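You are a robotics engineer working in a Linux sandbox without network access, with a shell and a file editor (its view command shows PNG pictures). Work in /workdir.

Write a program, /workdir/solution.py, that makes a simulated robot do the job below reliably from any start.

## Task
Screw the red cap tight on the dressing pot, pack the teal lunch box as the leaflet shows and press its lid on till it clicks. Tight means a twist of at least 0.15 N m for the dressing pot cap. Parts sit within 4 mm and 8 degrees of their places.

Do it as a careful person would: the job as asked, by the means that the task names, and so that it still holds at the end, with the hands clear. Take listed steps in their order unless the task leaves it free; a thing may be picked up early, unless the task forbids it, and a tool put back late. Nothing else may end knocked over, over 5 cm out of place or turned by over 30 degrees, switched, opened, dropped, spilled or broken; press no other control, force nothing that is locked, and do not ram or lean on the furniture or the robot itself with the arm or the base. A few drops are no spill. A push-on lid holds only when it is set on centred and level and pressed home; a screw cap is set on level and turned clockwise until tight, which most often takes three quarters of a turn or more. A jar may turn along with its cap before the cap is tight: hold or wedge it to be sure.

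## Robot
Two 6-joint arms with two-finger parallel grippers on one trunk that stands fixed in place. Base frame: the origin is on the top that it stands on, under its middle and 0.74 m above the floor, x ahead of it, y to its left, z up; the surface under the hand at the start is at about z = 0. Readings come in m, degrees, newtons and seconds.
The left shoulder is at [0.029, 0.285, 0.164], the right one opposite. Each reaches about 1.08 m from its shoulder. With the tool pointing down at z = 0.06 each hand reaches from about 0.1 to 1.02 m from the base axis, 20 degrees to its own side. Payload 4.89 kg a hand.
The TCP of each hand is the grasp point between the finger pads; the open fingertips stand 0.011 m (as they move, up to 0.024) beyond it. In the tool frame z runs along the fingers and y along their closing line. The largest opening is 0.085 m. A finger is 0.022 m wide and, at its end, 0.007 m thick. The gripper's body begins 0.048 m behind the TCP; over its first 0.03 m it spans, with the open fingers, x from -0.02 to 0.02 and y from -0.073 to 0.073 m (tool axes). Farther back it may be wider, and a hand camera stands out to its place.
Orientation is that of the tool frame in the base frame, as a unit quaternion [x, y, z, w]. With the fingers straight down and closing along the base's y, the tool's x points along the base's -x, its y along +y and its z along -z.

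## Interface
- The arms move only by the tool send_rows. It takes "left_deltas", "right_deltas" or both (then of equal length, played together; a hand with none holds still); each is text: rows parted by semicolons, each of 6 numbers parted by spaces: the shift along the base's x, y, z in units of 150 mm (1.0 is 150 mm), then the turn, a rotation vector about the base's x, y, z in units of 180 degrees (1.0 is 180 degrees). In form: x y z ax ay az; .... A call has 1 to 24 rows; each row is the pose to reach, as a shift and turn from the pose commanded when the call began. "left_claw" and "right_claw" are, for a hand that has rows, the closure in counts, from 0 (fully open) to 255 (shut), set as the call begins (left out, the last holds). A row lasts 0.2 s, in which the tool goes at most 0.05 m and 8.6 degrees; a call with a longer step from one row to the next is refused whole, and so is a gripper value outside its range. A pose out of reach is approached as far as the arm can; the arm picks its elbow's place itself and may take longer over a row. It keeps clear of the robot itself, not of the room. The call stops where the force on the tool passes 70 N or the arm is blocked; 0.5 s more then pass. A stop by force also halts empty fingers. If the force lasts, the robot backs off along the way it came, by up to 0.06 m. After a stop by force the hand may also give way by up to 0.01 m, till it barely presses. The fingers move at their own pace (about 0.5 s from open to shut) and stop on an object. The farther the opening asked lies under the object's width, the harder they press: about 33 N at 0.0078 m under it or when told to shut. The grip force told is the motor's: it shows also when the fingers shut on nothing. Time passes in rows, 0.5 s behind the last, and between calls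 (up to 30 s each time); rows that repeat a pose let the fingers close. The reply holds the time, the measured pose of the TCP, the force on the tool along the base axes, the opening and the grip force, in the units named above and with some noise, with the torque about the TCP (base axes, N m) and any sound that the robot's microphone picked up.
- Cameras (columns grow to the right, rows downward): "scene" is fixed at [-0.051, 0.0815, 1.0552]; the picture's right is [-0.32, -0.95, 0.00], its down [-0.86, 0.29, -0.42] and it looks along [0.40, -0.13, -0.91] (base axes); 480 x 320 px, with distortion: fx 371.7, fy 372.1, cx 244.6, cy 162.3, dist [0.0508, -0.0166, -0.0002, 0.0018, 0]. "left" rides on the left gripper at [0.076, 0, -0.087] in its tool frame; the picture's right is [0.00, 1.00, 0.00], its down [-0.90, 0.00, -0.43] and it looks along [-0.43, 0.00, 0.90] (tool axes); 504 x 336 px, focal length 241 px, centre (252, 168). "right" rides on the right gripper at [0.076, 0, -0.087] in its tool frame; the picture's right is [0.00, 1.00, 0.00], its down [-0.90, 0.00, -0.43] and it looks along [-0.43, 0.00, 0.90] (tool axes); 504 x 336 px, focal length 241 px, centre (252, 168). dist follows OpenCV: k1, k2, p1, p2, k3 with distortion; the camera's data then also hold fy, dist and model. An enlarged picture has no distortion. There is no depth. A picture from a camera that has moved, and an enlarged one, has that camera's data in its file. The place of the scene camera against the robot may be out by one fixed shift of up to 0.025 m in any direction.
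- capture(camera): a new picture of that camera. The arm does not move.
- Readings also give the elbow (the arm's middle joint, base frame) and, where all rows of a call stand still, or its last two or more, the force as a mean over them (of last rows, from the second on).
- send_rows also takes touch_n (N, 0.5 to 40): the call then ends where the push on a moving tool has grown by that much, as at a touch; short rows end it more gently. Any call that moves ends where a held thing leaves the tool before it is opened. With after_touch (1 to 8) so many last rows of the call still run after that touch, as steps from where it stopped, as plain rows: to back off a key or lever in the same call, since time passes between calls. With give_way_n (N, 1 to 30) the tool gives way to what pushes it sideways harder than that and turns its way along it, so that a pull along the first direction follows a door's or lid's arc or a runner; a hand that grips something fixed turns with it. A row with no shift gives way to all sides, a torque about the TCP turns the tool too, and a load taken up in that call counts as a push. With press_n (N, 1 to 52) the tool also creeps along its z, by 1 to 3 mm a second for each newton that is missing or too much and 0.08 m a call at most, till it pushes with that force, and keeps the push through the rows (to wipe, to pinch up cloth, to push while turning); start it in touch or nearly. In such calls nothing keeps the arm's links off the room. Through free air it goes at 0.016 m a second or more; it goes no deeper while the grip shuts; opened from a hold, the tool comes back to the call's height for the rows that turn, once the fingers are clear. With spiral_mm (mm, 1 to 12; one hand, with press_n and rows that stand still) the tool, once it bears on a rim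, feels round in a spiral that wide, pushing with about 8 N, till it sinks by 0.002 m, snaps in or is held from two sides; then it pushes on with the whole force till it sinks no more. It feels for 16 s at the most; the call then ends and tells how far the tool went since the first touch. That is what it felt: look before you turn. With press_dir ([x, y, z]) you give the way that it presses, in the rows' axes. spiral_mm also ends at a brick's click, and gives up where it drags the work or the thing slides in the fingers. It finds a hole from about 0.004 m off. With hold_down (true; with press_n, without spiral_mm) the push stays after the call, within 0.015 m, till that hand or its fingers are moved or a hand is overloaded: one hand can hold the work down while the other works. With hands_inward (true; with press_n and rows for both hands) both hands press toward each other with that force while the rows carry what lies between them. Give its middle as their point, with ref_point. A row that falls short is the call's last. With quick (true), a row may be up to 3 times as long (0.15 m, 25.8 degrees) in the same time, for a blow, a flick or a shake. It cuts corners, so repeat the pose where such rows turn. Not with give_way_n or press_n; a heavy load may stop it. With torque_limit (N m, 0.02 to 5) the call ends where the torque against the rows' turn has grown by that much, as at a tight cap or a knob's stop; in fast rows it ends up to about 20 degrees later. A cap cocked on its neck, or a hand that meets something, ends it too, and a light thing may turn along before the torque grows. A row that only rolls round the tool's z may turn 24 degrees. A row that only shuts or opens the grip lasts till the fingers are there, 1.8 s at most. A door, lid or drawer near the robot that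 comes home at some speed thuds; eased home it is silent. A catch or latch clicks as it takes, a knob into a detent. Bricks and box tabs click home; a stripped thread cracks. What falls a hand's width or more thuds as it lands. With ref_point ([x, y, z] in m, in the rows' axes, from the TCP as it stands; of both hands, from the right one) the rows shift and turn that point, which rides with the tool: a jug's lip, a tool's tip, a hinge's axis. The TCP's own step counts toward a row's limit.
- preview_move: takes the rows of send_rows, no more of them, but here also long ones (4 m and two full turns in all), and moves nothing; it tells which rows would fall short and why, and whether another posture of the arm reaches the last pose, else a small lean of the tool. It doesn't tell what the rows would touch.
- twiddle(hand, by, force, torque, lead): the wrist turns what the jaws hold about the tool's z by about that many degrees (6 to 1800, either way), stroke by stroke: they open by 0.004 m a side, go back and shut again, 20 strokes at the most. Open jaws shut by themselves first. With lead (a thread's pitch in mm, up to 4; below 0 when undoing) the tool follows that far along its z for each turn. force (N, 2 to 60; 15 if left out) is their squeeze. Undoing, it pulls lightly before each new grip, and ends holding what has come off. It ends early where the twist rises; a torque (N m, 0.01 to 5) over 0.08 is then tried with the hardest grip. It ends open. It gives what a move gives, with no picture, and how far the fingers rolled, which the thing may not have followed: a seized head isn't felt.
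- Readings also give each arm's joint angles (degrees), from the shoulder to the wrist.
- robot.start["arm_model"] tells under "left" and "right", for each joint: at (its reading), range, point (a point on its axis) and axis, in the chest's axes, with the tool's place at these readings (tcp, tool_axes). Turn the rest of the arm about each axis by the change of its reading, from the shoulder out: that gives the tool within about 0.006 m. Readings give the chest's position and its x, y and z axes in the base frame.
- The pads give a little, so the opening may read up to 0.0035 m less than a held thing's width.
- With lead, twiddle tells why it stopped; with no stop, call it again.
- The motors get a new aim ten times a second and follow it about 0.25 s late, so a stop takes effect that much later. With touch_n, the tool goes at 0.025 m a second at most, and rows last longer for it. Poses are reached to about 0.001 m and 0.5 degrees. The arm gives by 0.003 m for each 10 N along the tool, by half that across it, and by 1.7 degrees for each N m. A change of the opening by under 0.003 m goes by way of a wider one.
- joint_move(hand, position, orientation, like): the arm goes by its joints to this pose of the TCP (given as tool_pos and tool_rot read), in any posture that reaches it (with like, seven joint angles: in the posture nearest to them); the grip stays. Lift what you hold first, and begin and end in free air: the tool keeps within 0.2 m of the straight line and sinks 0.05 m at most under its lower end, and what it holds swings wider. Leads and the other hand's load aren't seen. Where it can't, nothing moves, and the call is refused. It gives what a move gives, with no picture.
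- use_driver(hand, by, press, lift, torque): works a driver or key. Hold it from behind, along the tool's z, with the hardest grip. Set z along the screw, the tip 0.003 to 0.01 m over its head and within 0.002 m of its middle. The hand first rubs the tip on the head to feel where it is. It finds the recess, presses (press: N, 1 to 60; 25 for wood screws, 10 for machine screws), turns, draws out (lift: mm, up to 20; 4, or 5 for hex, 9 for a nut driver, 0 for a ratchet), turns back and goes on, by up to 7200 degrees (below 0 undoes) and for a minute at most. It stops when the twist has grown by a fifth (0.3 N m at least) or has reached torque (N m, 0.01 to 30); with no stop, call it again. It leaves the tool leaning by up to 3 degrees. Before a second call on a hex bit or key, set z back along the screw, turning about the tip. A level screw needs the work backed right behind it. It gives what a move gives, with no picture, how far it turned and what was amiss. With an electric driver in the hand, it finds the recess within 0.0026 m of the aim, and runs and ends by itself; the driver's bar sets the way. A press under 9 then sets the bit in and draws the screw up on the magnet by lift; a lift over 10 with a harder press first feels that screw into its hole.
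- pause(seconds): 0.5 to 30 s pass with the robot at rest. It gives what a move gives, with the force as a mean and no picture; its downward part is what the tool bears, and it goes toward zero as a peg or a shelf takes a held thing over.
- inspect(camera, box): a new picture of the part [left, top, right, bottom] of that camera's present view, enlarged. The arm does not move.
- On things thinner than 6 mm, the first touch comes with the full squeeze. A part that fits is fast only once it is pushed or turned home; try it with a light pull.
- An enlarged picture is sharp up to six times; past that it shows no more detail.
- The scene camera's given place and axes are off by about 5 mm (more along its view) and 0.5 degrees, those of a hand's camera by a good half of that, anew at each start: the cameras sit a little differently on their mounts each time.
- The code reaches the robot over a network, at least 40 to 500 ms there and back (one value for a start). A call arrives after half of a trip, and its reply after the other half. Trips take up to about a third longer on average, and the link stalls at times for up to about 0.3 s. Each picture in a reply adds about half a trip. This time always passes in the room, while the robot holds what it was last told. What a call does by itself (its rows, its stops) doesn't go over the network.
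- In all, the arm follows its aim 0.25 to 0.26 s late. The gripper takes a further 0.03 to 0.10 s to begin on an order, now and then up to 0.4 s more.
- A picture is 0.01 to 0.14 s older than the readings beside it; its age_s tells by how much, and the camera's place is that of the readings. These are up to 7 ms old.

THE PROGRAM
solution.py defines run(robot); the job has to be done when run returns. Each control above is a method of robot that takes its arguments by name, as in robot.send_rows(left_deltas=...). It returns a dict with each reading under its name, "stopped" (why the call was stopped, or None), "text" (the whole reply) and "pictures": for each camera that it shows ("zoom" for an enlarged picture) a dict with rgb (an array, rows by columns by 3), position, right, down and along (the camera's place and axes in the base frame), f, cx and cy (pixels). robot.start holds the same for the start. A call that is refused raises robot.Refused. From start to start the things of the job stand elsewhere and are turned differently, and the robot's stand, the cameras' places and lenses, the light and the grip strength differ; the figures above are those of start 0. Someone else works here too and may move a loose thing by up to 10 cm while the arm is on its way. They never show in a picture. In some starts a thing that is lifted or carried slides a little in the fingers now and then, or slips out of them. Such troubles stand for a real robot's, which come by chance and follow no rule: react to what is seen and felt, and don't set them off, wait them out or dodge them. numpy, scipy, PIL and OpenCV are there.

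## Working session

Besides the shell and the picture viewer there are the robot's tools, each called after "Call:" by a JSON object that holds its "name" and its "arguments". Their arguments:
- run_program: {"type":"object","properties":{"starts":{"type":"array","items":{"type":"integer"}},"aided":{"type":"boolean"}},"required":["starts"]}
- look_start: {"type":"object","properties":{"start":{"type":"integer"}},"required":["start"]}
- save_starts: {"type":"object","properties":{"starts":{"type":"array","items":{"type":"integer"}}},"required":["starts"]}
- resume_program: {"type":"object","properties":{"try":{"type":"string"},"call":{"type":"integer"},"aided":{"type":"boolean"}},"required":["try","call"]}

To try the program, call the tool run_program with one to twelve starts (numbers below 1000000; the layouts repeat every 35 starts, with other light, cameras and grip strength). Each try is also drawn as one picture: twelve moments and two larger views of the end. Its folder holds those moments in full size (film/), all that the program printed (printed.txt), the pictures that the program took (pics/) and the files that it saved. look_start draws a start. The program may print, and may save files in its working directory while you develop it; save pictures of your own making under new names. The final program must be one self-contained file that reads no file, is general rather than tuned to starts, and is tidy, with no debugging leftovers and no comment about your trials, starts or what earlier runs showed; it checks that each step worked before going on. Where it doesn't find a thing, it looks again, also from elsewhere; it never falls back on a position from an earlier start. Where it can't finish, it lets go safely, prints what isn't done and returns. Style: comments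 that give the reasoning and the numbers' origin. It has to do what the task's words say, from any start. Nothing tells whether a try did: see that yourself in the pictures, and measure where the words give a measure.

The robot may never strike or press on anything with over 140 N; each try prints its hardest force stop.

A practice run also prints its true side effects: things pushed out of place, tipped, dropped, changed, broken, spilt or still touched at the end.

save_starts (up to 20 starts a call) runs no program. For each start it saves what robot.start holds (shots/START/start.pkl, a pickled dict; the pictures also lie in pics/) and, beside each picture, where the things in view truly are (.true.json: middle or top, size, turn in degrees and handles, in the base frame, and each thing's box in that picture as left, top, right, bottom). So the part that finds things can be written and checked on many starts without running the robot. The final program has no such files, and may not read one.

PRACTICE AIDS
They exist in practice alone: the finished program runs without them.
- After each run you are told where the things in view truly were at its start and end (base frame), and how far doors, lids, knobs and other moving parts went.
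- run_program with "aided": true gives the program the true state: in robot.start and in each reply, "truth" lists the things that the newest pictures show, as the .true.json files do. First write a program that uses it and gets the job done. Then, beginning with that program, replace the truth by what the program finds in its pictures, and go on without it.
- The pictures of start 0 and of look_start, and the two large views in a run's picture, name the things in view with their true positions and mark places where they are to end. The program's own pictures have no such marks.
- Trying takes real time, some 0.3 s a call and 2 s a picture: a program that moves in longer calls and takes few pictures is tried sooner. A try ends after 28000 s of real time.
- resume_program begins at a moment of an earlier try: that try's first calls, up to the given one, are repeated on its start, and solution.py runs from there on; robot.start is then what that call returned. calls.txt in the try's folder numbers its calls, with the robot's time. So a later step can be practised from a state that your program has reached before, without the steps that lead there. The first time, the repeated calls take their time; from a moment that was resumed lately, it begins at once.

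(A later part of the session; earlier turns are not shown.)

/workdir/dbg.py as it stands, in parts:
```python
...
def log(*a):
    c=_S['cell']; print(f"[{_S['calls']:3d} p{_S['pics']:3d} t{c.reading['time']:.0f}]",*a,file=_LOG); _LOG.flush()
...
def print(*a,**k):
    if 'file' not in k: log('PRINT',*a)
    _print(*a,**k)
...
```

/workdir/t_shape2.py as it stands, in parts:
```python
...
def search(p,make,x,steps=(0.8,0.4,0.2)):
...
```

```bash
cd /workdir; cat src/80_cap.py src/90_job.py; cat dbg.py
```

```text
# ---------------------------------------------------------------------------------------------
# The cap

THREAD_START = 0.051    # height of the cap's lower edge where it sits on the first thread
PITCH = 0.003
RUN_DOWN = 540          # degrees; the 4 mm down to the seat take 480
WAITING = 0.09          # how far back the holding hand waits
TIGHT = 0.30            # N m: twice what is asked, and well above the sensor's noise of 0.03
TIGHT_ENOUGH = 0.2      # what must be read at rest


def turned_about(axis, tool, angle):
    """A tool pose turned anticlockwise about the z axis of another pose."""
    return axis @ turn(Z * angle) @ inverse(axis) @ tool


def cap_grasp(pot, yaw=0):
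    return pot @ turn(Z * yaw) @ pinch_pose(CAPPED_POT.pinches[0])


def find_strokes(cell):
    """For each hand that can turn over the pot, its longest clear stroke: (first yaw, degrees)."""
    pot, strokes = cell.table.poses[POT], {}
    yaws = np.arange(0, 360, 10)
    tools = np.array([cap_grasp(shift(pot[:3, 3]), yaw) for yaw in yaws])
    for hand in cell.hands.values() if tilt_of(pot) < 2.5 and pot[2, 3] < 2 * BOARD_TOP else ():
        body, things = hand.air(tools, 0.06, (POT, CAP), 0)
        air = np.min([body, things - 0.003, hand.air(shift(Z * 0.06) @ tools, 0.06)[0]], 0)
        for steps in range(8, 17, 2):
            least = np.min([np.roll(air, k) for k in range(-1, steps + 2)], 0)
            if least.max() > 0:
                strokes[hand] = yaws[least.argmax()], 10 * steps
    return strokes


def screw_cap_on(cell):
    """Set the cap on the standing pot and run it down.  Ends with the capped pot in a hand."""
    cell.locate(POT)
    strokes = arrange(cell, POT, lambda: find_strokes(cell))
    hand = fetch(cell, CAP, lambda plan: plan.hand in strokes and (-strokes[plan.hand][1] / 40, None)).hand
    yaw, stroke = strokes[hand]
    pot = shift(cell.table.poses[POT][:3, 3]) @ turn(Z * yaw)
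    hand.go(pot @ shift(Z * 0.105) @ inverse(hand.load_pose), then=[cap_grasp(pot, -a) for a in range(0, stroke + 1, 40)])
    measure_load(hand)
    fit = confirm(POT, [hand.picture(POT.around(pot, 0.012))], pot)
    if fit.share < 0.5:
        raise Trouble('the pot has moved')
    pot = shift(fit.pose[:3, 3]) @ turn(Z * yaw)
    hand.load_pose = squared(hand.load_pose)
    seated = pot @ shift(Z * THREAD_START) @ inverse(hand.load_pose)
    hand.settle(shift(Z * 0.012) @ seated)
    if not hand.feel(shift(-Z * 0.012) @ seated):        # that far, as the cap may slide in the fingers
        raise Trouble('the pot is not under the cap')

    # The thread takes at the first touch, so from here on the two count as one thing.
    cap, hand.load = hand.load_pose, None
    del cell.table.poses[POT]
    cell.table.poses[CAPPED_POT] = pot
    if hand.pose[2, 3] > seated[2, 3] + 0.004:      # on the rim it stands 5 mm higher
        hand.send([hand.pose] * 4, press_n=10, spiral_mm=3)
        hand.ease(10)
    pot[:2, 3] = (hand.pose @ cap)[:2, 3]
    # Pressed on the table, the pot stays put against the light friction of the thread.
    for done in range(0, RUN_DOWN, stroke):
        if done:
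            hand.set_opening(0.056)
            hand.follow([shift(Z * max(0, THREAD_START - CAP_SEAT - PITCH * done / 360)) @ cap_grasp(pot)])
            hand.grasp(CAP.size[0])
        rows = [turned_about(pot, hand.pose, -angle) for angle in np.linspace(0, min(stroke, RUN_DOWN - done), 22)]
        hand.send([hand.pose] * 2 + rows, press_n=12)
        hand.ease(12)
    hand.set_opening(0.056)
    hand.follow([cap_grasp(pot, -stroke / 2)])
    hand.grasp(CAP.size[0])
    hand.take(CAPPED_POT, pot)
    hand.withdraw()
    return hand


def side_grasp(pot, lean):
    """The tool's pose for holding the pot's body from the side, well under the cap."""
    return pot @ pointing_down([0, 0, 0.016], 0 if lean > 0 else 180, lean) @ shift(Z * (0.012 - fingertip(POT.size[0])))


def bring_hands_together(cell, hand):
    """Hold the pot that hangs in the hand up in the air, with the other hand open and level before
    it, on the side that faces away from this hand's camera.  Returns that hand's lean."""
    x, y, _ = cell.table.landmark
    options = [(shift([px, py, height]) @ turn(Z * yaw), lean)
               for px in x - np.array([0.06, 0.12, 0.18]) for py in y + np.arange(-0.3, 0.31, 0.1)
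               for height, lean in ((0.125, -90), (0.16, -90), (0.19, 90)) for yaw in range(0, 360, 20)]
    pots = np.array([pot for pot, _ in options])
    tops = np.array([pots @ turn(Z * angle) @ inverse(hand.load_pose) for angle in (0, 30, -30)])
    sides = np.array([[side_grasp(*option) @ shift(-Z * back) for option in options] for back in (WAITING, 0)])
    body, things = np.min([hand.air(top) for top in tops] + [hand.other.air(side, 0.07) for side in sides], 0)
    over_box = block_gap(np.insert(pots[:, None, :3, 3] * [1, 1, 0], 3, 0, axis=2), cell.table.poses[BOX], BOX.size / 2)
    costs = (cell.whim(len(pots)) + 40 * pots[:, 2, 3] - 100 * np.minimum(body, 0.04) - 30 * np.minimum(over_box, 0.1)
             + 5 * np.linalg.norm(pots[:, :3, 3] - hand.pose[:3, 3], axis=1))

    def roomy(k):
        arms = [np.concatenate(solve_arm(h.side, poses[:, k])[2:], 1) for h, poses in ((hand, tops), (hand.other, sides))]
        return body[k] > 0.005 and things[k] > WAY_MARGIN and ball_gap(arms[0], arms[1].reshape(-1, 4)).min() > 0.06

    hand.other.set_opening(0.07)
    for k in itertools.islice(filter(roomy, np.argsort(costs)), 6):
        with suppress(NoWay):
            hand.other.go(sides[0, k])
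            hand.go(tops[0, k], other_stays=True)
            return options[k][1]
    raise Trouble('the hands find no room to meet')


def read_twist(hand):
    """The torque about the upright at the hand, as the mean of a few readings at rest."""
    twists = []
    for _ in range(3):
        hand.cell.reading = hand.cell.robot.pause(seconds=0.5)
        twists.append(hand.read('wrist_torque')[2])
    return np.mean(twists)


def holds_twist(hand, pot, idle):
    """Whether the cap stands a steady twist.  A stop leaves the arm slack, so it is wound up again
    in steps; against a tight cap each of them adds 0.1 to 0.3 N m."""
    for _ in range(5):
        hand.send([turned_about(pot, hand.pose, -0.8)])
        if read_twist(hand) - idle > TIGHT_ENOUGH:
            return True
    return False


def tighten_cap(cell, hand):
    """Twist the cap tight while the other hand holds the pot; on the table the pot would turn along."""
    holder = hand.other
    hand.load_pose = squared(hand.load_pose)
    lean = bring_hands_together(cell, hand)
    with suppress(Trouble):     # unmeasured, the open fingers still have play enough
        measure_load(hand, [holder.picture(CAPPED_POT.around(hand.pose @ hand.load_pose, 0.015))])
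    pot = hand.pose @ squared(hand.load_pose)
    hold = side_grasp(pot, lean)
    hand.follow([turned_about(pot, hand.pose, 30)])
    start, idle = hand.pose, read_twist(hand)
    try:
        holder.settle(hold @ shift(-Z * 0.05))
        if holder.feel(hold):
            raise Trouble('the holding hand did not get round the pot')
        holder.settle(hold)
        holder.grasp(POT.size[0])
        for _ in range(14):
            stroke = [turned_about(pot, hand.pose, -2.5 * (k + 1)) for k in range(24)]
            if hand.send(stroke, torque_limit=TIGHT) and holds_twist(hand, pot, idle):
                break
            hand.set_opening(0.056)
            hand.follow([start])
            hand.grasp(CAP.size[0])
        else:
            raise Trouble('the cap does not come tight')
    finally:
        if hand.load and holder.opening < 0.02:     # the thread had not taken, and only the cap came up
            hand.load, hand.load_pose = CAP, hand.load_pose @ shift(Z * CAP_SEAT)
        holder.set_opening(0.07)
        holder.follow([hold @ shift(-Z * WAITING)], step=0.02)
    cell.cap_is_tight = True
    set_aside(cell, hand)


def find_cap(cell):
    """Find the cap, on the pot or off it.  Returns whether it is on."""
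    poses = cell.table.poses
    if CAPPED_POT not in poses:
        with suppress(Trouble):
            cap = cell.locate(CAP)
            if POT not in poses or gap(cap, poses[POT] @ shift(Z * CAP_SEAT))[0] > 0.015:
                return False
        poses[CAPPED_POT] = poses.pop(POT, poses[CAP])
        del poses[CAP]
    try:
        cell.locate(CAPPED_POT)
    except Trouble:
        poses[POT] = poses[CAP] = poses.pop(CAPPED_POT)
        raise
    return True


def cap_pot(cell):
    if cell.cap_is_tight:
        return
    if find_cap(cell):
        hand = fetch(cell, CAPPED_POT, lambda plan: (0, None)).hand
    else:
        hand = screw_cap_on(cell)
    tighten_cap(cell, hand)


# ---------------------------------------------------------------------------------------------
# Packing the box

FINGER_PLAY = 0.005     # how far the fingers open to let go in the box


def lowest_clear(table, tool, opening):
    """The cells have no room for the fingers.  This is the tool's pose raised till they clear the
    walls and what is packed; the part slides the rest of the way."""
    tools = np.array([shift(Z * rise) @ tool for rise in np.arange(0, 0.04, 0.001)])
    loose = table.poses.keys() - table.packed - {BOX}
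    clear = table.thing_gap(place_balls(tools, gripper_balls(opening + FINGER_PLAY)), loose, 0) > 0.0012
    return tools[np.argmax(clear) if clear.any() else -1]


def fetch_for_box(cell, part, leans):
    """Take a part by a grasp with which it can go to its place.  Returns the hand, and the
    part's place in the box's frame."""
    table, box = cell.table, cell.table.poses[BOX]
    places = [box @ shift(PLACES[part]) @ turn(Z * yaw) for yaw in range(0, 360, 360 // (part.turns or 4))]

    def goal_for(plan):
        goals = np.array([lowest_clear(table, place @ plan.grasp, plan.width) @ inverse(plan.grasp) for place in places])
        return choose_goal(plan.hand, plan.grasp, goals, 600 * goals[:, 2, 3] + cell.whim(len(goals)))

    plan = fetch(cell, part, goal_for, leans)
    return plan.hand, shift(PLACES[part]) @ turn(Z * yaw_of(inverse(box) @ plan.goal))


def sight_box(hand):
    """The box's pose from right above it, or None if it does not seem to be where it was."""
    box = hand.cell.table.poses[BOX]
    view = hand.picture(BOX.around(box))
    # Its height is left a little free: that takes up what is left of the camera's error.
    spread = spreads(0.003, 0.003, 0.0015, 0.002, 0.002, 2)
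    fit = confirm(BOX, [view], box, spread)
    # From so near its ends hardly show, so try whether it fits better when pushed lengthwise.
    for slide in np.arange(-0.102, 0.11, 0.012):
        pushed = confirm(BOX, [view], box @ shift(X * slide), spread)
        if pushed.share > fit.share and pushed.hits > fit.hits + 2 and gap(pushed.pose, fit.pose)[0] > 0.006:
            return None
    return shift(Z * (box - fit.pose)[2, 3]) @ fit.pose if fit.share > 0.5 else None


def put_in(cell, part):
    """Fetch a part and let it into its cell."""
    table, just_found = cell.table, False
    hand, place = fetch_for_box(cell, part, leans=(0, -15, 15, -30, 30))
    for _ in range(5):
        hand.go(hand.raised(table.poses[BOX] @ place @ inverse(hand.load_pose)))
        measure_load(hand)
        if (box := sight_box(hand)) is not None:
            table.note(BOX, box)
        elif not just_found:
            before = table.poses[BOX]
            just_found = gap(cell.locate(BOX), before)[0] < 0.003
            continue
        if not part.turns:
            hand.load_pose = squared(hand.load_pose)
        seated = table.poses[BOX] @ place @ inverse(hand.load_pose)
        tool = lowest_clear(table, seated, hand.opening)
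        hand.settle(shift(Z * (CLUTTER + 0.006 - PLACES[part][2])) @ seated)
        if not hand.feel(tool) and part in FLAT_PARTS:      # these hang free till they drop
            hand.settle(tool)
        if hand.pose[2, 3] < tool[2, 3] + 0.004:
            release(hand, FINGER_PLAY)
            table.poses[part] = table.poses[BOX] @ place
            return
        hand.withdraw()
        just_found = False
    raise Trouble(f'the {part.name} does not go into its cell')


def touch_top(cell, part, points):
    """Set the shut fingers of a hand lightly on a part in the box, at the first of some points
    that it has to be able to reach.  Returns the hand."""
    options = []
    for hand, yaw, lean in itertools.product(cell.hands.values(), range(0, 360, 90), (0, -15, 15)):
        tools = np.array([pointing_down(point, yaw_of(cell.table.poses[BOX]) + yaw, lean) @ shift(-Z * fingertip(0)) for point in points])
        body, things = hand.air(np.concatenate([tools, above(tools, 0)]), 0, (part,), 0)
        if body.min() > 0:
            options.append((hand.effort(tools[0]) + abs(lean) - 8000 * min(things.min(), 0.004) + cell.whim(), hand, tools[0]))
    if not options:
        raise Trouble(f'no hand can reach the {part.name}')
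    _, hand, tool = min(options, key=lambda option: option[0])
    hand.set_opening(0)
    hand.go(above(tool[None], 0)[0], then=[tool])
    hand.feel(shift(-Z * 0.008) @ tool, 3)
    return hand


def lies_low(cell, part):
    """Feel whether a part lies on its seat; caught on a kerb or a stop, its middle is 4 mm higher."""
    top = apply(cell.table.place_of(part), Z * part.size[2])
    hand = touch_top(cell, part, [top])
    height = apply(hand.pose, Z * fingertip(0))[2] - 0.011 * np.sin(np.radians(tilt_of(hand.pose)))
    hand.withdraw()
    return -0.003 < height - top[2] < 0.002


def coax(cell, part):
    """Draw a part that is caught in its cell to its place, under a light press of the fingertips:
    by its middle or, if it lies askew, by the end that is further off.  A small circle at the
    end takes up the error of measuring."""
    pose, place = cell.table.poses[part], cell.table.place_of(part)
    handles = [Z * part.size[2] + X * part.size[0] * share for share in (0, -0.3, 0.3)]
    offsets = (apply(place, handles) - apply(pose, handles)) * [1, 1, 0]
    k = np.argmax(np.linalg.norm(offsets, axis=1) + [0.002, 0, 0])
    hand = touch_top(cell, part, [apply(pose, handles[k]), apply(place, handles[k])])
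    there = shift(offsets[k]) @ turned_about(shift(hand.pose[:3, 3]), hand.pose, yaw_of(inverse(pose) @ place))
    circle = [shift(apply(turn(Z * angle), X * 0.002)) @ there for angle in range(0, 361, 45)]
    hand.send([blend(hand.pose, there, share) for share in np.linspace(0, 1, 13)] + circle + [there], press_n=4)
    hand.ease(4)
    hand.withdraw()


def misfit(table, part, pose):
    """How far a part is from its place in the box: (distance, angle)."""
    place = table.place_of(part, pose)
    return np.linalg.norm(apply(pose, part.middle) - apply(place, part.middle)), gap(pose, place)[1]


def sits_right(table, part, pose):
    """Within 4 mm and 8 degrees is asked; the rest is left for the error of measuring."""
    distance, angle = misfit(table, part, pose)
    return distance < 0.0034 and angle < 6


def seen_in_place(cell, fit):
    """Whether a look into the box, or failing that a closer one, shows a part in its place."""
    return fit.share > 0.5 and sits_right(cell.table, fit.part, fit.pose) or sits_right(cell.table, fit.part, cell.locate(fit.part))


def is_packed(cell, part):
    """The ice brick shows badly in the box's shade, but lies low only between its kerbs."""
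    fit, = cell.look_into_box([part])
    return (part is ICE or seen_in_place(cell, fit)) and (part not in FLAT_PARTS or lies_low(cell, part))


def pack(cell, part):
    table = cell.table
    table.packed.discard(part)
    if cell.setbacks:
        cell.locate(BOX)
    pose = cell.locate(part)
    distance, angle = misfit(table, part, pose)
    if not table.over_box(pose) or angle > 45 or tilt_of(pose) > 20 or distance > 0.008 and find_grasps(cell, part):
        put_in(cell, part)
    elif cell.setbacks > 1 or not sits_right(table, part, pose):
        coax(cell, part)
    if not is_packed(cell, part):
        raise Trouble(f'the {part.name} does not sit in its place')
    table.packed.add(part)


def check_packing(cell):
    """A last look at what lies on top, before the lid hides it."""
    if cell.setbacks:
        cell.locate(BOX)
    for fit in cell.look_into_box(CONTENTS[1:]):
        if not seen_in_place(cell, fit):
            pack(cell, fit.part)


def seat_lid(hand, seated):
    """Lower the lid over the box's rim.  Centred, it first bears 3 mm above its seat; on the rim
    10 mm, and 6 mm if only one side has gone down."""
    for _ in range(6):
        hand.settle(shift(Z * 0.013) @ seated)
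        if not hand.feel(shift(-Z * 0.01) @ seated):
            raise Trouble('the box is not under the lid')
        if hand.pose[2, 3] > seated[2, 3] + 0.0045:
            hand.send([hand.pose] * 4, press_n=10, spiral_mm=4)
        if hand.pose[2, 3] < seated[2, 3] + 0.0045:
            return
        seated = shift((hand.pose - seated)[:3, 3] * [1, 1, 0]) @ seated
    raise Trouble('the lid does not go over the rim')


def press_lid_on(cell):
    table = cell.table
    if cell.setbacks:       # if it lies on the box, it comes off again: it may have disturbed the parts
        cell.locate(LID)
        arrange(cell, LID, lambda: not table.over_box(table.poses[LID], 0.06) or apply(table.poses[LID], LID.corners)[:, 2].max() < CLUTTER)
        check_packing(cell)
    cell.locate(LID)
    hand, place = fetch_for_box(cell, LID, leans=(0,))
    hand.go(hand.raised(table.poses[BOX] @ place @ inverse(hand.load_pose)))
    measure_load(hand)
    cell.sounds.clear()
    seat_lid(hand, table.poses[BOX] @ place @ inverse(hand.load_pose))
    # It snaps at about 20 N.  The push goes well past that, so that it is home all round.
    for force in (15, 25, 35, 48):
        hand.send([hand.pose] * 6, press_n=force)
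        clicked = any('snap' in sound or 'click' in sound for sound in cell.sounds)
        if clicked and force >= 35:
            break
    hand.ease(force)
    if not clicked:
        raise Trouble('the lid does not click')
    table.packed.add(LID)
    release(hand, 0.014)


def close_box(cell):
    if LID not in cell.table.packed:
        press_lid_on(cell)
    fit, = cell.look_into_box([LID])
    if fit.share < 0.5 or not sits_right(cell.table, LID, fit.pose):
        raise Trouble('the lid has clicked, but is not seen to sit square on the box')


# ---------------------------------------------------------------------------------------------
# The job

def recover(cell):
    """Get the hands empty and up out of the clutter."""
    for hand in cell.hands.values():
        if not hand.load:
            if hand.read('grip_force') > 3:
                hand.set_opening(hand.opening + 0.012)
            hand.withdraw()
    for hand in cell.hands.values():
        if hand.load:
            set_aside(cell, hand)


def persist(cell, step, *arguments):
    """Try a step till it works.  Returns whether it did."""
    for cell.setbacks in range(8):
        try:
            recover(cell)
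            step(cell, *arguments)
            return True
        except Trouble as trouble:
            print(f'Setback: {trouble}.')
    return False


def run(robot):
    cell = Cell(robot)
    steps = [('find the parts', Cell.explore), ('screw the cap tight', cap_pot)]
    steps += [(f'pack the {part.name}', pack, part) for part in CONTENTS]
    steps += [('check the packing', check_packing), ('press the lid on', close_box)]
    while steps and persist(cell, *steps[0][1:]):
        steps.pop(0)
    persist(cell, recover)
    print('Not done: ' + ', '.join(step[0] for step in steps) + '.' if steps else 'The lunch box is packed and shut.')


# ---- development harness (never part of the final file)
import time as _time, pickle as _pickle, traceback as _tb
np.set_printoptions(linewidth=200,suppress=True)
_N={BOX:'teal lunch box',ICE:'ice brick',SALAD:'salad tub',CHICKPEAS:'chickpea tub',POT:'dressing pot',FORK:'lunch fork',CAP:'dressing pot cap',LID:'lunch box lid',CAPPED_POT:'dressing pot'}
_T={}; _S={'calls':0,'pics':0,'cell':None}; _LOG=open('log.txt','w')
def log(*a):
    c=_S['cell']; print(f"[{_S['calls']:3d} p{_S['pics']:3d} t{c.reading['time']:.0f}]",*a,file=_LOG); _LOG.flush()
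_print=print
def print(*a,**k):
    if 'file' not in k: log('PRINT',*a)
    _print(*a,**k)
class _Spy:
    def __init__(s,r): s.r=r; s.Refused=r.Refused; s.start=r.start
    def __getattr__(s,k):
        def f(**kw):
            r=getattr(s.r,k)(**kw); _S['calls']+=1; _S['pics']+=len(r.get('pictures') or {})
            for t in r.get('truth',[]): _T[t['name']]=t
            x=[l for l in r['text'].split('\n') if l.startswith('heard')]
            o={k:v for k,v in kw.items() if not k.endswith('deltas')}
            if k=='send_rows' and (x or r.get('stopped') and 'touch_n' not in o or {'press_n','torque_limit'}&set(o)):
                d='left' if 'left_deltas' in kw else 'right'
                log('    ',d[0],o,(np.array(r[d+'_tool_pos'])*1000).round(1),'j6',r[d+'_joint angles'][-1],'F',r[d+'_ft_force'],'T',r[d+'_wrist_torque'],r[d+'_opening'],(r.get('stopped') or '').replace('the force on the tool changed by as much as was asked; the commanded pose now lies','TOUCH')[11:90],x)
            return r
        return f
def _err(part,pose):
    t=_T.get(_N.get(part))
    if not t: return f'{(apply(pose,part.middle)*1000).round(0)} tilt {tilt_of(pose):.1f} yaw {yaw_of(pose):.0f}'
    mid=apply(pose,POT.middle if part is CAPPED_POT else part.middle); per=360/part.turns if part.turns else 1e-9
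    return f"at {(mid*1000).round(0)} err {((mid-t['centre'])*1000).round(1)} tilt {tilt_of(pose):.1f}/{t['tilt']} dyaw {(yaw_of(pose)-t['yaw']+per/2)%per-per/2:.1f}"
def _wrap(owner,name,after=None,before=None):
    g=globals(); f=getattr(owner,name) if owner else g[name]
    def w(*a,**k):
        if before: log(name,before(*a,**k))
        r=f(*a,**k)
        if after: log(name,after(r,*a,**k))
        return r
    setattr(owner,name,w) if owner else g.__setitem__(name,w)
_FI=Fit.__init__
def _fi(s,part,views,*a,**k):
    _FI(s,part,views,*a,**k); _S['fit']=s; _S.setdefault('fits',[]).append(s)
Fit.__init__=_fi
def _f(f): return 'none' if f is None else f"{f.part.name} {_err(f.part,f.pose)} sh {f.shares.round(2)} n {f.tried} doubt {f.doubt[:3].max()*1000:.1f}"
_wrap(Cell,'calibrate',lambda r,c,h:f"{h.side} {_err(BOX,c.table.poses[BOX])} {[round(float(f.share),2) for f in _S['fits'][-2:]]} mount {(h.mount[:3,3]*1000).round(1)} {turn_between(np.eye(4),h.mount).round(2)}")
_wrap(Cell,'examine',lambda r,c,p,x:_f(r))
_wrap(Cell,'overview',before=lambda c:'')
_wrap(Cell,'look_into_box',lambda r,c,p:' | '.join(_f(f)+f' misfit {np.round(np.array(misfit(c.table,f.part,f.pose))*[1000,1],1)}' for f in r))
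_wrap(None,'pick',lambda r,c,p:f"grip {p.hand.grip} {p.hand.read('grip_force')}",lambda c,p:f"{p.part.name} {p.hand.side} cost {p.cost:.1f} lean {180-tilt_of(p.grasp):.0f} open {p.opening:.3f} tool yaw {yaw_of(p.pose@p.grasp@turn(Y*180)):.0f} goal {None if p.goal is None else p.goal[:3,3].round(3)}")
_ml=measure_load
def measure_load(h,views=()):
    b=h.load_pose.copy(); _S['fits']=[]
    try: _ml(h,views)
    finally: log('in hand',h.load.name,_err(h.load,h.pose@h.load_pose),'moved',((apply(h.load_pose,h.load.middle)-apply(b,h.load.middle))*1000).round(1),turn_between(b,h.load_pose).round(1),'sh',[round(float(f.share),2) for f in _S['fits']],_S['fits'][0].tried)
_wrap(None,'sight_box',lambda r,h:'None' if r is None else _err(BOX,r))
_wrap(None,'coax',before=lambda c,p:f'{p.name} {_err(p,c.table.poses[p])} {(inverse(c.table.place_of(p))@c.table.poses[p])[:3,3].round(4)}')
_wrap(None,'touch_top',lambda h,c,p,q:f"{h.side} lean {180-tilt_of(h.pose):.0f} high {1000*(apply(h.pose,Z*fingertip(0))[2]-apply(c.table.place_of(p),Z*p.size[2])[2]):.1f}")
_wrap(None,'read_twist',lambda r,h:round(r,2))
_wrap(None,'release',before=lambda h,p:f'{h.load.name} {((inverse(h.cell.table.poses[BOX])@h.pose@h.load_pose)[:3,3]-PLACES.get(h.load,0)).round(4)*1000 if p<0.01 or h.load is LID else 0}')
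_wrap(Hand,'feel',lambda r,h,g,f=4:f"{r} off {((h.pose[:3,3]-g[:3,3])*1000).round(1)} {turn_between(g,h.pose).round(1)}"+(f" last fit {_f(_S['fit'])}" if _S['fit'].part not in(h.load,BOX) and f==5 else ''))
_wrap(None,'plan_move',before=lambda c,p,n:p.name)
_wrap(None,'set_aside',before=lambda c,h:h.load.name)
_wrap(None,'bring_hands_together',lambda r,c,h:f'{h.pose[:3,3].round(3)} yaw {yaw_of(h.pose):.0f} lean {r}')
_wrap(None,'find_strokes',lambda r,c:{h.side:(int(s[0]),s[1]) for h,s in r.items()})
_fo=Hand.follow
def _follow(self,way,*a,**k):
    try: _fo(self,way,*a,**k)
    except NoWay as e:
        log('FELL',self.side,self.pose[:3,3].round(3),way[-1][:3,3].round(3),self.read('joint angles'),np.round(self.air(self.pose[None]),3).ravel(),ball_gap(self.balls(self.pose[None]),self.other.balls(self.other.pose[None])).round(3),[l for l in self.cell.reading['text'].split('\n') if not l.startswith(('left_','right_','chest'))]); raise
Hand.follow=_follow
_CI=Cell.__init__
def _ci(s,r): _CI(s,r); _S['cell']=s
Cell.__init__=_ci
_run=run
def run(robot):
    t0=_time.time(); c0=_time.process_time()
    try: _run(_Spy(robot))
    except Exception:
        log(_tb.format_exc()); raise
    finally: _print(f"real {_time.time()-t0:.0f} cpu {_time.process_time()-c0:.0f} calls {_S['calls']} pics {_S['pics']}")
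_VI=View.__init__; _VS=[]
def _vi(s,hand,picture=None):
    _VI(s,hand,picture)
    if picture is not None:
        import inspect as _i
        st=[f for f in _i.stack(0)[1:7] if f.function not in('w','picture','<listcomp>','_vi')]; L=st[0].frame.f_locals
        part=L.get('part') or (L.get('parts') or [None])[0]
        s.id=len(_VS); part=part or (L.get('fit') and L['fit'].part)
        _VS.append(dict(id=s.id,call=_S['calls'],tag=st[0].function,part=part.name if part else None,side=hand.side,png=cv2.imencode('.png',picture['rgb'])[1],gains=hand.gains,stated=s.stated,focal=s.focal,centre=s.centre,links=s.links.astype(np.float32),things={p.name:t.copy() for p,t in s.things.items()},truth={k:dict(v) for k,v in _T.items()},pose=hand.pose,opening=hand.opening,load=hand.load and hand.load.name))
View.__init__=_vi
_run2=run
def run(robot):
    try: _run2(robot)
    finally: _pickle.dump(dict(views=_VS,mounts={s:h.mount for s,h in _S['cell'].hands.items()}),open('views.pkl','wb'))
```

```bash
cd /workdir; cat sh.sh lg.sh; ls runs | tail -20; grep -n "PRINT" runs/028_start*/log.txt | cut -c1-160
```

```text
sed -E 's/^\[ *([0-9]+) p *([0-9]+) t[0-9]+\]/\1\/\2/; s/ +/ /g; s/\[ /[/g; s/ \]/]/g; s/\. / /g; s/\.\]/]/g; s/ doubt [0-9.]+//g; s/ mount.*//; s/ cost [-0-9.]+//; s/ goal.*//; s/dressing //; s/lunch //; s/ dyaw -?0\.0//; s/examine /ex /; s/ n \[[0-9 ]*\]//; s/PRINT Setback: /! /'| cut -c1-${1:-140}
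# lg.sh run from to
sed -n "$2,$3p" runs/$1/log.txt | sed -E 's/^\[ *([0-9]+) p *([0-9]+) t[0-9]+\]/\1\/\2/; s/ +/ /g; s/\[ /[/g; s/ \]/]/g; s/\. / /g; s/\.\]/]/g; s/ doubt [0-9.]+//g; s/ dyaw -?0\.0//; s/examine /ex /; s/dressing //; s/lunch //' | cut -c1-${4:-190}
025_start12
025_start15
025_start16
025_start17
025_start6
025_start7
025_start8
026_start15
026_start18
027_start15
028_start0
028_start10
028_start15
028_start16
028_start18
028_start19
028_start20
028_start21
028_start22
029_start10
runs/028_start0/log.txt:81:[322 p 92 t616] PRINT Setback: the salad tub does not go into its cell.
runs/028_start0/log.txt:138:[512 p143 t987] PRINT Setback: the lid has clicked, but is not seen to sit square on the box.
runs/028_start0/log.txt:140:[517 p145 t995] PRINT Setback: the lid has clicked, but is not seen to sit square on the box.
runs/028_start0/log.txt:142:[522 p147 t1002] PRINT The lunch box is packed and shut.
runs/028_start10/log.txt:54:[241 p 55 t343] PRINT Setback: the cap does not come tight.
runs/028_start10/log.txt:95:[384 p 63 t556] PRINT Setback: the cap does not come tight.
runs/028_start10/log.txt:136:[529 p 71 t731] PRINT Setback: the cap does not come tight.
runs/028_start10/log.txt:177:[673 p 79 t948] PRINT Setback: the cap does not come tight.
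runs/028_start10/log.txt:218:[815 p 87 t1133] PRINT Setback: the cap does not come tight.
runs/028_start10/log.txt:259:[951 p 95 t1298] PRINT Setback: the cap does not come tight.
runs/028_start10/log.txt:304:[1110 p117 t1543] PRINT Setback: the ice brick does not sit in its place.
runs/028_start10/log.txt:360:[1300 p173 t1810] PRINT The lunch box is packed and shut.
runs/028_start15/log.txt:130:[472 p123 t752] PRINT The lunch box is packed and shut.
runs/028_start16/log.txt:111:[451 p117 t760] PRINT The lunch box is packed and shut.
runs/028_start18/log.txt:86:[390 p105 t609] PRINT Setback: the fork does not sit in its place.
runs/028_start18/log.txt:109:[466 p125 t727] PRINT The lunch box is packed and shut.
runs/028_start19/log.txt:69:[285 p 92 t527] PRINT Setback: the box is not where it was.
runs/028_start19/log.txt:97:[373 p121 t703] PRINT The lunch box is packed and shut.
runs/028_start20/log.txt:18:[ 99 p 52 t163] PRINT Setback: the cap does not lie in the fingers as it should.
runs/028_start20/log.txt:22:[101 p 53 t166] PRINT Setback: the cap slipped out of the fingers.
runs/028_start20/log.txt:55:[217 p 72 t383] PRINT Setback: the ice brick slipped out of the fingers.
runs/028_start20/log.txt:72:[280 p 90 t485] PRINT Setback: the salad tub slipped out of the fingers.
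runs/028_start20/log.txt:117:[437 p137 t738] PRINT Setback: the lid slipped out of the fingers.
runs/028_start20/log.txt:132:[491 p155 t816] PRINT The lunch box is packed and shut.
runs/028_start21/log.txt:100:[405 p121 t608] PRINT Setback: the lid does not click.
runs/028_start21/log.txt:120:[467 p140 t714] PRINT The lunch box is packed and shut.
runs/028_start22/log.txt:35:[168 p 61 t290] PRINT Setback: the fingers shut to 0 mm instead of 55 mm.
runs/028_start22/log.txt:102:[381 p122 t652] PRINT The lunch box is packed and shut.
```

```bash
cd /workdir; for s in 15 16 18 19 20 21 22 10 0; do echo == $s; grep -n -A22 "pick lid" runs/028_start$s/log.txt | grep -E "feel|press_n|in hand|release" | cut -d']' -f2- | cut -c1-200; done
```

```text
== 15
 feel False off [-0.7 -0.2 -0.3] [ 0.1 -0.3 -0.1] last fit lid at [ 407. -469.   26.] err [ 0.2 -0.1  0. ] tilt 0.0/0 dyaw -0.1 sh [0.98] n [128] doubt 0.6
 in hand lid at [ 209. -101.   98.] err [-0.7 -0.3  0.3] tilt 0.5/0 dyaw 0.5 moved [0.2 0.3 6.4] [-0.2 -0.1  0.2] sh [0.95] [95]
 feel True off [-0.   0.7 20.5] [ 0.2 -0.1  0.4]
      r {'press_n': 10, 'spiral_mm': 4} [209.2 -99.9 105.1] j6 -134.4 F [0.0, 1.7, 6.3] T [-0.03, 0.07, 0.23] 0.0161  []
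      r {'press_n': 15} [ 209.5 -100.2  105.1] j6 -134.9 F [-2.1, 1.0, 10.5] T [-0.11, 0.1, -0.02] 0.0161  []
      r {'press_n': 25} [ 209.2 -100.1  104. ] j6 -134.9 F [-5.3, -2.2, 26.4] T [-0.14, 0.23, -0.11] 0.0161  ['heard: snap']
      r {'press_n': 35} [ 209.4 -100.   104. ] j6 -135.0 F [-6.3, -3.1, 33.5] T [-0.17, 0.11, -0.02] 0.0161  []
 release lid [-0.  -0.6  0.6]
== 16
 feel False off [-0.1  0.8  0.5] [0.  0.2 0.2] last fit lid at [ 396. -314.   26.] err [-0.1  0.8  0. ] tilt 0.0/0 dyaw -0.3 sh [0.99] n [155] doubt 0.3
 in hand lid at [374. -56. 109.] err [0.2 0.9 0.2] tilt 0.1/0 dyaw -0.4 moved [-0.  -0.1 -0.2] [ 0.1  0.2 -0. ] sh [0.96] [100]
 feel True off [ 0.2  0.9 11.5] [ 0.1 -0.2  0.2]
      r {'press_n': 15} [374.3 -53.2  99.3] j6 -38.3 F [-2.1, -0.6, 13.2] T [-0.19, 0.21, -0.06] 0.0159  []
      r {'press_n': 25} [374.  -53.4  98.1] j6 -38.4 F [-4.2, -2.8, 23.0] T [-0.16, 0.25, 0.0] 0.0159  ['heard: snap']
      r {'press_n': 35} [374.7 -52.5  94.3] j6 -38.4 F [-4.7, -4.9, 33.3] T [-0.07, 0.27, 0.0] 0.0159  []
 release lid [-2.2 -0.6 -3.5]
== 18
 feel False off [ 0.6  1.4 -0.1] [-0.1  0.1 -0.1] last fit lid at [ 383. -208.   26.] err [ 0.7 -0.5 -0. ] tilt 0.0/0 dyaw 0.1 sh [0.91] n [126] doubt 1.3
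 in hand lid at [219.  84. 107.] err [-0.8 -0.5 -0.4] tilt 0.7/0 dyaw 0.2 moved [-0.2 -0.3  0.1] [ 0.2 -0.3 -0.2] sh [0.76] [100]
 feel True off [ 0.3  0.  19.9] [ 0.2  0.  -0. ]
      r {'press_n': 10, 'spiral_mm': 4} [221.5  88.8  98.8] j6 76.3 F [-0.4, -0.5, -0.1] T [0.03, 0.04, 0.01] 0.0159 row 4 (right hand): it sank and bears again, or is held from two sides; the com []
      r {'press_n': 15} [221.6  89.2  98.5] j6 76.3 F [-3.0, -4.1, 15.0] T [-0.1, 0.13, 0.02] 0.0159  []
      r {'press_n': 25} [221.3  89.   97.5] j6 76.3 F [-3.0, -6.6, 24.8] T [-0.18, 0.2, 0.0] 0.0159  ['heard: snap']
      r {'press_n': 35} [221.4  89.2  97.5] j6 76.3 F [-4.7, -8.3, 33.1] T [-0.2, 0.14, 0.0] 0.0159  []
 release lid [-0.3 -0.6 -0.1]
== 19
 feel False off [ 0.6 -0.8  0.1] [-0.   0.3 -0.1] last fit lid at [ 298. -359.   25.] err [ 0.1 -0.  -0.1] tilt 4.2/4 dyaw 0.1 sh [0.92] n [157] doubt 0.3
 in hand lid at [188.  55. 108.] err [ 0.2 -0.5  1.3] tilt 0.2/1 dyaw 0.4 moved [-0.2 -0.  -0.9] [ 0.2 -0.1 -0. ] sh [0.81] [103]
 feel True off [-0.3  0.2 20.7] [-0.1  0.1  0. ]
      r {'press_n': 10, 'spiral_mm': 4} [188.4  56.7  99.1] j6 -143.1 F [-1.0, 1.4, 4.5] T [-0.04, 0.06, 0.24] 0.016  []
      r {'press_n': 15} [188.8  57.1  99. ] j6 -143.4 F [-3.2, -0.9, 14.2] T [0.06, 0.05, -0.06] 0.016  []
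      r {'press_n': 25} [188.7  57.1  97.7] j6 -143.4 F [-3.7, -4.5, 23.1] T [-0.06, 0.15, 0.02] 0.016  ['heard: snap']
      r {'press_n': 35} [189.5  57.4  94.6] j6 -143.6 F [-4.8, -3.7, 34.4] T [-0.06, 0.23, 0.02] 0.016  []
 release lid [ 1.1  0.  -2.3]
== 20
 feel False off [ 0.1  0.6 -0. ] [ 0.   0.  -0.2] last fit lid at [ 394. -298.   26.] err [-0.1 -0.4 -0. ] tilt 0.0/0 dyaw 0.7 sh [0.85] n [129] doubt 0.7
 feel False off [0.8 0.2 0.4] [-0.1  0.4  0.2] last fit lid at [ 394. -298.   26.] err [-0.  -0.3 -0. ] tilt 0.0/0 dyaw 0.2 sh [0.82] n [131] doubt 0.7
 in hand lid at [250. -33. 106.] err [0.1 0.  0.1] tilt 0.3/0 dyaw 0.2 moved [-0.  -0.1 -0.1] [-0.1  0.  -0.2] sh [0.83] [100]
 feel True off [ 0.7 -0.1 11.7] [ 0.3 -0.  -0.1]
      r {'press_n': 15} [252.1 -32.7  99.2] j6 138.7 F [-2.1, 0.8, 13.5] T [-0.1, 0.08, 0.03] 0.0158  []
      r {'press_n': 25} [251.7 -32.8  98.2] j6 138.7 F [-4.6, -5.1, 25.1] T [-0.09, 0.14, 0.09] 0.0158  ['heard: snap']
      r {'press_n': 35} [251.9 -32.7  97.1] j6 138.7 F [-5.2, -3.9, 32.7] T [-0.1, 0.08, 0.02] 0.0158  []
 release lid [ 0.5 -0.6 -0.8]
== 21
 feel False off [ 1.  -1.   0.5] [0.2 0.  0.1] last fit lid at [ 389. -433.   26.] err [ 0.1 -0.4 -0. ] tilt 0.0/0 dyaw -0.3 sh [0.74] n [153] doubt 0.4
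 in hand lid at [ 380. -104.  106.] err [-0.8  0.5 -0.4] tilt 0.5/0 dyaw 0.3 moved [-0.  -0.   0.9] [ 0.1  0.1 -0.2] sh [0.9] [91]
 feel True off [ 0.4  1.  19.2] [-0.1  0.1  0.3]
      r {'press_n': 10, 'spiral_mm': 4} [ 378.9 -106.   103.2] j6 -161.9 F [-1.1, 0.3, 1.4] T [0.02, -0.13, 0.0] 0.0159 row 4 (right hand): it sank and bears again, or is held from two sides; the com 
      r {'press_n': 15} [ 379.2 -105.9  102.9] j6 -162.0 F [-1.8, -2.2, 12.9] T [-0.04, 0.07, 0.03] 0.0159  []
      r {'press_n': 25} [ 379.4 -105.7  102.9] j6 -162.0 F [-1.7, -3.4, 24.9] T [-0.04, 0.19, 0.06] 0.0159  []
      r {'press_n': 35} [ 379.8 -105.7  103. ] j6 -162.1 F [-3.8, -2.0, 33.9] T [-0.1, 0.22, 0.05] 0.0159  []
      r {'press_n': 48} [ 379.6 -105.7  101.4] j6 -162.1 F [0.0, 0.4, 2.9] T [0.06, -0.23, 0.01] 0.0159 row 3 (right hand): the force on the tool passed its limit at 70 N (the reading []
 in hand lid at [ 379. -105.  112.] err [-0.8  0.2 -0.3] tilt 2.7/3 dyaw -0.0 moved [-0.3 -0.  -1.7] [-0.  -1.3 -0.1] sh [0.89] [97]
 feel True off [ 0.1 -0.  18.9] [ 0.2  0.3 -0.1]
 release lid [ 77.2 475.5 -57.1]
 feel False off [ 0.1 -0.4  0.6] [ 0.2  0.2 -0.1] last fit lid at [ 380. -588.   18.] err [-0.2 -0.6 -0. ] tilt 0.0/0 dyaw -0.2 sh [0.97] n [155] doubt 0.3
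 in hand lid at [ 378. -109.  110.] err [ 0.5  0.2 -0.5] tilt 0.2/0 dyaw -0.4 moved [-0.1 -0.   0.5] [ 0.1 -0.1  0.1] sh [0.91] [93]
 feel True off [-0.  -0.1 18.2] [0.2 0.2 0.2]
      r {'press_n': 10, 'spiral_mm': 4} [ 378.8 -104.9   99.3] j6 17.5 F [-1.2, -0.6, 6.5] T [0.22, 0.02, 0.03] 0.016  []
      r {'press_n': 15} [ 379.4 -105.1   99.1] j6 17.9 F [-2.8, -1.8, 14.4] T [-0.02, 0.14, 0.06] 0.016  []
      r {'press_n': 25} [ 379.1 -105.3   98.2] j6 17.9 F [-6.3, -3.0, 24.9] T [-0.07, 0.14, 0.04] 0.016  ['heard: snap']
      r {'press_n': 35} [ 379.3 -105.1   98.1] j6 18.0 F [-6.0, -6.4, 34.7] T [-0.1, 0.26, 0.0] 0.016  []
 release lid [-0.8 -0.3 -0.5]
== 22
 feel False off [ 0.5 -0.8  0. ] [-0.3  0.2  0.1] last fit lid at [ 400. -340.   24.] err [-0.3  0.5 -0.9] tilt 3.9/4 dyaw -0.5 sh [0.92] n [154] doubt 0.3
 in hand lid at [220.  17. 108.] err [-0.3 -0.3 -0.2] tilt 0.1/0 dyaw 0.2 moved [-0.1 -0.1 -0.9] [-0.2 -0.   0.1] sh [0.81] [102]
 feel True off [-0.  -0.2 18.9] [0.1 0.1 0.3]
      r {'press_n': 10, 'spiral_mm': 4} [219.   16.6  97.8] j6 -27.9 F [-0.8, -0.2, 6.8] T [-0.04, -0.02, 0.36] 0.0159  []
      r {'press_n': 15} [219.5  16.8  97.6] j6 -28.4 F [-1.3, -2.1, 13.1] T [-0.06, 0.05, -0.01] 0.0159  []
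      r {'press_n': 25} [219.2  16.5  96.7] j6 -28.4 F [-3.5, -5.8, 24.8] T [-0.11, 0.06, 0.02] 0.0159  ['heard: snap']
      r {'press_n': 35} [219.6  17.3  94.2] j6 -28.5 F [-5.7, -4.9, 33.5] T [-0.17, -0.01, -0.01] 0.0159  []
 release lid [ 0.9 -0.4 -2.5]
== 10
 feel False off [ 1.   0.3 -0.3] [-0.2  0.  -0. ] last fit lid at [ 372. -205.   26.] err [0.9 0.5 0. ] tilt 0.0/0 dyaw -0.1 sh [0.98] n [126] doubt 0.7
 in hand lid at [372.  70. 107.] err [-0.5  0.1  0.1] tilt 0.1/0 dyaw 0.1 moved [ 0.   0.3 -0.4] [-0.1  0.2  0.2] sh [0.86] [103]
 feel True off [-0.7 -0.2 11.8] [-0.1 -0.2  0.2]
      r {'press_n': 15} [368.7  70.6  98.4] j6 -123.4 F [-0.7, 0.5, 13.8] T [-0.16, 0.1, -0.02] 0.0162  []
      r {'press_n': 25} [368.5  70.6  97.5] j6 -123.3 F [-5.2, -5.4, 24.4] T [-0.18, 0.12, -0.04] 0.0162  ['heard: snap']
      r {'press_n': 35} [368.6  70.8  97.4] j6 -123.3 F [-2.9, -7.4, 33.8] T [-0.29, 0.22, 0.0] 0.0162  []
 release lid [-0.4 -0.1  0.7]
== 0
 feel False off [0.5 0.1 0.6] [ 0.3 -0.   0. ] last fit lid at [ 371. -366.   21.] err [ 0.2  1.  -2.7] tilt 3.5/3 dyaw 0.5 sh [0.71] n [154] doubt 0.4
 in hand lid at [280.  28. 108.] err [ 0.5  1.1 -1. ] tilt 0.1/0 dyaw 0.4 moved [-0.  -0.2 -2.3] [ 0.1  0.1 -0. ] sh [0.88] [103]
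 feel True off [ 0.1 -0.3 18.8] [-0.2 -0.  -0.1]
      r {'press_n': 10, 'spiral_mm': 4} [280.1  28.1  96. ] j6 -37.8 F [-4.3, 1.5, 7.5] T [-0.11, 0.07, 0.05] 0.0159  []
      r {'press_n': 15} [280.6  28.   95.8] j6 -37.9 F [-6.4, -0.4, 16.6] T [-0.15, 0.07, 0.0] 0.0159  []
      r {'press_n': 25} [280.4  27.9  95. ] j6 -37.9 F [-7.8, -3.2, 24.4] T [-0.19, 0.09, 0.01] 0.0159  ['heard: snap']
      r {'press_n': 35} [280.7  28.   95. ] j6 -38.0 F [-8.8, -2.6, 34.0] T [-0.23, 0.22, 0.0] 0.0159  []
 release lid [-0.5  0.9 -0.6]
```

```bash
cd /workdir; cat > t_st.py <<'E'
import re,glob,collections,sys
d=collections.defaultdict(list); h=collections.defaultdict(list)
for f in sorted(glob.glob('runs/02[0-9]_*/log.txt')+glob.glob('runs/03*/log.txt')):
    for l in open(f):
        m=re.search(r'last fit (.*?) (at \[|\[).*sh \[([\d.]+)',l)
        if m: d[m[1]].append(float(m[3]))
        m=re.search(r'in hand (.*?) (at \[|\[).*sh \[(.*?)\]',l)
        if m: h[m[1]].append(max(map(float,m[3].split(','))))
for n,x in (('pick',d),('hand',h)):
    for k,v in x.items(): print(n,k,len(v),sorted(v)[:14],'med',sorted(v)[len(v)//2])
E
python t_st.py; sh lg.sh 028_start0 55 90 170
```

```text
pick dressing pot 30 [0.6, 0.62, 0.62, 0.74, 0.79, 0.86, 0.86, 0.88, 0.89, 0.9, 0.9, 0.91, 0.92, 0.93] med 0.94
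pick cap 88 [0.8, 0.82, 0.84, 0.85, 0.88, 0.89, 0.9, 0.91, 0.92, 0.92, 0.92, 0.92, 0.93, 0.93] med 0.98
pick capped dressing pot 61 [0.67, 0.7, 0.71, 0.73, 0.76, 0.76, 0.77, 0.78, 0.8, 0.81, 0.81, 0.83, 0.83, 0.84] med 0.91
pick ice brick 46 [0.5, 0.51, 0.52, 0.57, 0.57, 0.66, 0.7, 0.73, 0.75, 0.77, 0.78, 0.8, 0.82, 0.82] med 0.87
pick lunch box 20 [0.56, 0.59, 0.62, 0.69, 0.69, 0.69, 0.71, 0.71, 0.72, 0.73, 0.77, 0.8, 0.8, 0.83] med 0.77
pick salad tub 58 [0.58, 0.59, 0.59, 0.61, 0.64, 0.66, 0.69, 0.71, 0.74, 0.76, 0.76, 0.76, 0.77, 0.78] med 0.92
pick chickpea tub 58 [0.53, 0.65, 0.65, 0.66, 0.67, 0.68, 0.69, 0.69, 0.7, 0.72, 0.73, 0.73, 0.75, 0.76] med 0.81
pick fork 45 [0.5, 0.51, 0.52, 0.59, 0.6, 0.62, 0.67, 0.68, 0.71, 0.71, 0.72, 0.75, 0.76, 0.8] med 0.87
pick lid 43 [0.65, 0.67, 0.71, 0.74, 0.77, 0.78, 0.8, 0.82, 0.83, 0.83, 0.83, 0.83, 0.84, 0.85] med 0.9
hand dressing pot 19 [0.02, 0.03, 0.66, 0.71, 0.75, 0.78, 0.79, 0.79, 0.8, 0.81, 0.82, 0.83, 0.84, 0.85] med 0.81
hand cap 98 [0.49, 0.5, 0.67, 0.68, 0.69, 0.71, 0.72, 0.74, 0.76, 0.76, 0.76, 0.78, 0.79, 0.79] med 0.9
hand capped dressing pot 115 [0.45, 0.58, 0.68, 0.7, 0.72, 0.72, 0.73, 0.73, 0.74, 0.74, 0.74, 0.75, 0.75, 0.75] med 0.87
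hand ice brick 37 [0.83, 0.86, 0.91, 0.95, 0.95, 0.95, 0.96, 0.96, 0.96, 0.97, 0.97, 0.97, 0.97, 0.97] med 0.99
hand salad tub 110 [0.48, 0.49, 0.54, 0.54, 0.54, 0.55, 0.55, 0.55, 0.75, 0.76, 0.8, 0.8, 0.81, 0.82] med 0.89
hand chickpea tub 90 [0.28, 0.28, 0.3, 0.31, 0.51, 0.56, 0.58, 0.61, 0.61, 0.62, 0.64, 0.64, 0.65, 0.65] med 0.71
hand fork 33 [0.56, 0.66, 0.72, 0.76, 0.76, 0.76, 0.78, 0.78, 0.78, 0.78, 0.78, 0.78, 0.79, 0.79] med 0.85
hand lid 37 [0.75, 0.75, 0.76, 0.76, 0.77, 0.77, 0.78, 0.8, 0.8, 0.81, 0.81, 0.81, 0.82, 0.83] med 0.86
245/74 in hand ice brick at [266 59 97] err [0.3 0.2 -0.7] tilt 0.7/4 dyaw 0.2 moved [0.1 -0.4 0.8] [0.1 -0.3 -0.1] sh [0.83] [105]
246/75 sight_box at [279 27 33] err [0.7 0.1 -0] tilt 0.0/0 dyaw -0.1
252/75 feel False off [0 0.3 0.5] [0.1 -0.1 -0.1]
252/75 release ice brick [-0.3 0 16.5]
259/77 look_into_box ice brick at [265 61 12] err [0.2 1.2 -0] tilt 0.0/0 dyaw 0.3 sh [0.59 0.68] n [76 68] misfit [1.8 0.3]
262/77 feel True off [0.6 0.4 7.6] [-0 -0.2 0]
262/77 touch_top left lean 0 high -0.4
270/81 ex salad tub at [399 259 31] err [-61.5 -0.5 5.4] tilt 5.3/5 dyaw 0.2 sh [0.75 0.59] n [93 119]
270/81 pick salad tub left cost 4.0 lean 0 open 0.028 tool yaw 90 goal [0.267 0.06 0.02]
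275/82 feel False off [0.7 -0.7 -0.3] [0 -0.1 0.2] last fit salad tub at [400 261 31] err [-61.3 0.6 5.4] tilt 5.3/5 dyaw 0.3 sh [0.59] n [101]
277/82 pick grip 0.0033 28.1
280/83 in hand salad tub at [268 59 107] err [-5.2 -60.4 0.5] tilt 0.4/3 dyaw 0.2 moved [0.1 -0 1.8] [-0.1 -0.2 -0] sh [0.54, 0.54, 0.53, 0.52, 0.15, 0.24] [84]
281/84 sight_box at [278 28 33] err [-0.2 0.6 -0] tilt 0.0/0
287/84 feel True off [0.3 -0 46.7] [0.1 -0.1 -0.3]
290/85 in hand salad tub at [265 60 107] err [-4.7 -61 0.4] tilt 0.8/3 dyaw 0.3 moved [0.3 -0 0.7] [-0 0.7 -0] sh [0.55, 0.52, 0.55, 0.52, 0.39, 0.31] [82]
291/86 sight_box at [278 27 33] err [-0.1 0.5 -0] tilt 0.0/0
294/86 feel True off [0.4 0.7 45.8] [0.4 -0.3 0.4]
297/87 in hand salad tub at [266 60 108] err [-5 -59.8 0.8] tilt 0.7/3 dyaw 0.4 moved [0.2 -0 0.2] [-0 0.5 -0] sh [0.54, 0.54, 0.54, 0.55, 0.4, 0.28] [82]
298/88 sight_box at [277 28 33] err [-0.6 0.8 -0] tilt 0.0/0
302/88 feel True off [0.8 0.5 46.8] [-0.1 -0.3 0.4]
305/89 in hand salad tub at [266 60 108] err [-5.3 -60.8 0] tilt 0.1/3 dyaw -0.2 moved [0.1 -0 -0.2] [-0 0.2 -0] sh [0.51, 0.51, 0.54, 0.52, 0.43, 0.15] [82]
306/90 sight_box at [278 28 33] err [-0.2 0.5 -0] tilt 0.0/0
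314/90 feel True off [0 -0.6 47] [0.2 0.1 -0.2]
317/91 in hand salad tub at [266 61 107] err [-4.5 -60.1 0.3] tilt 0.2/3 dyaw -0.2 moved [0.1 0 0.1] [-0 0.3 0] sh [0.52, 0.54, 0.51, 0.54, 0.53, 0.33] [82]
318/92 sight_box at [278 28 33] err [0 0.7 -0] tilt 0.0/0
321/92 feel True off [0 -0.4 46.5] [0.2 -0.4 -0.3]
322/92 PRINT Setback: the salad tub does not go into its cell.
322/92 set_aside salad tub
323/93 in hand salad tub at [266 61 108] err [-4.9 -60.6 0.2] tilt 0.1/3 dyaw -0.2 moved [0.1 0 0.1] [-0 0.2 0] sh [0.52, 0.52, 0.54, 0.55, 0.18, 0.15] [82]
334/93 feel True off [0.2 -0.2 18.2] [1.1 -0.4 0.1]
334/93 release salad tub 0
342/97 ex box at [279 28 33] err [0.6 0.7 0] tilt 0.0/0 sh [0.97 0.99] n [191 159]
348/101 ex salad tub at [361 514 20] err [0.1 0.1 0] tilt 0.0/0 dyaw 0.5 sh [1 0.97] n [119 119]
348/101 pick salad tub left cost 2.3 lean 0 open 0.028 tool yaw 0 goal [0.266 0.061 0.02]
353/102 feel False off [-1.2 0.5 0.5] [-0.1 0.1 -0.2] last fit salad tub at [362 514 20] err [1.1 -0.3 0] tilt 0.0/0 dyaw 0.4 sh [1] n [104]
355/102 pick grip 0.0039 29.8
```

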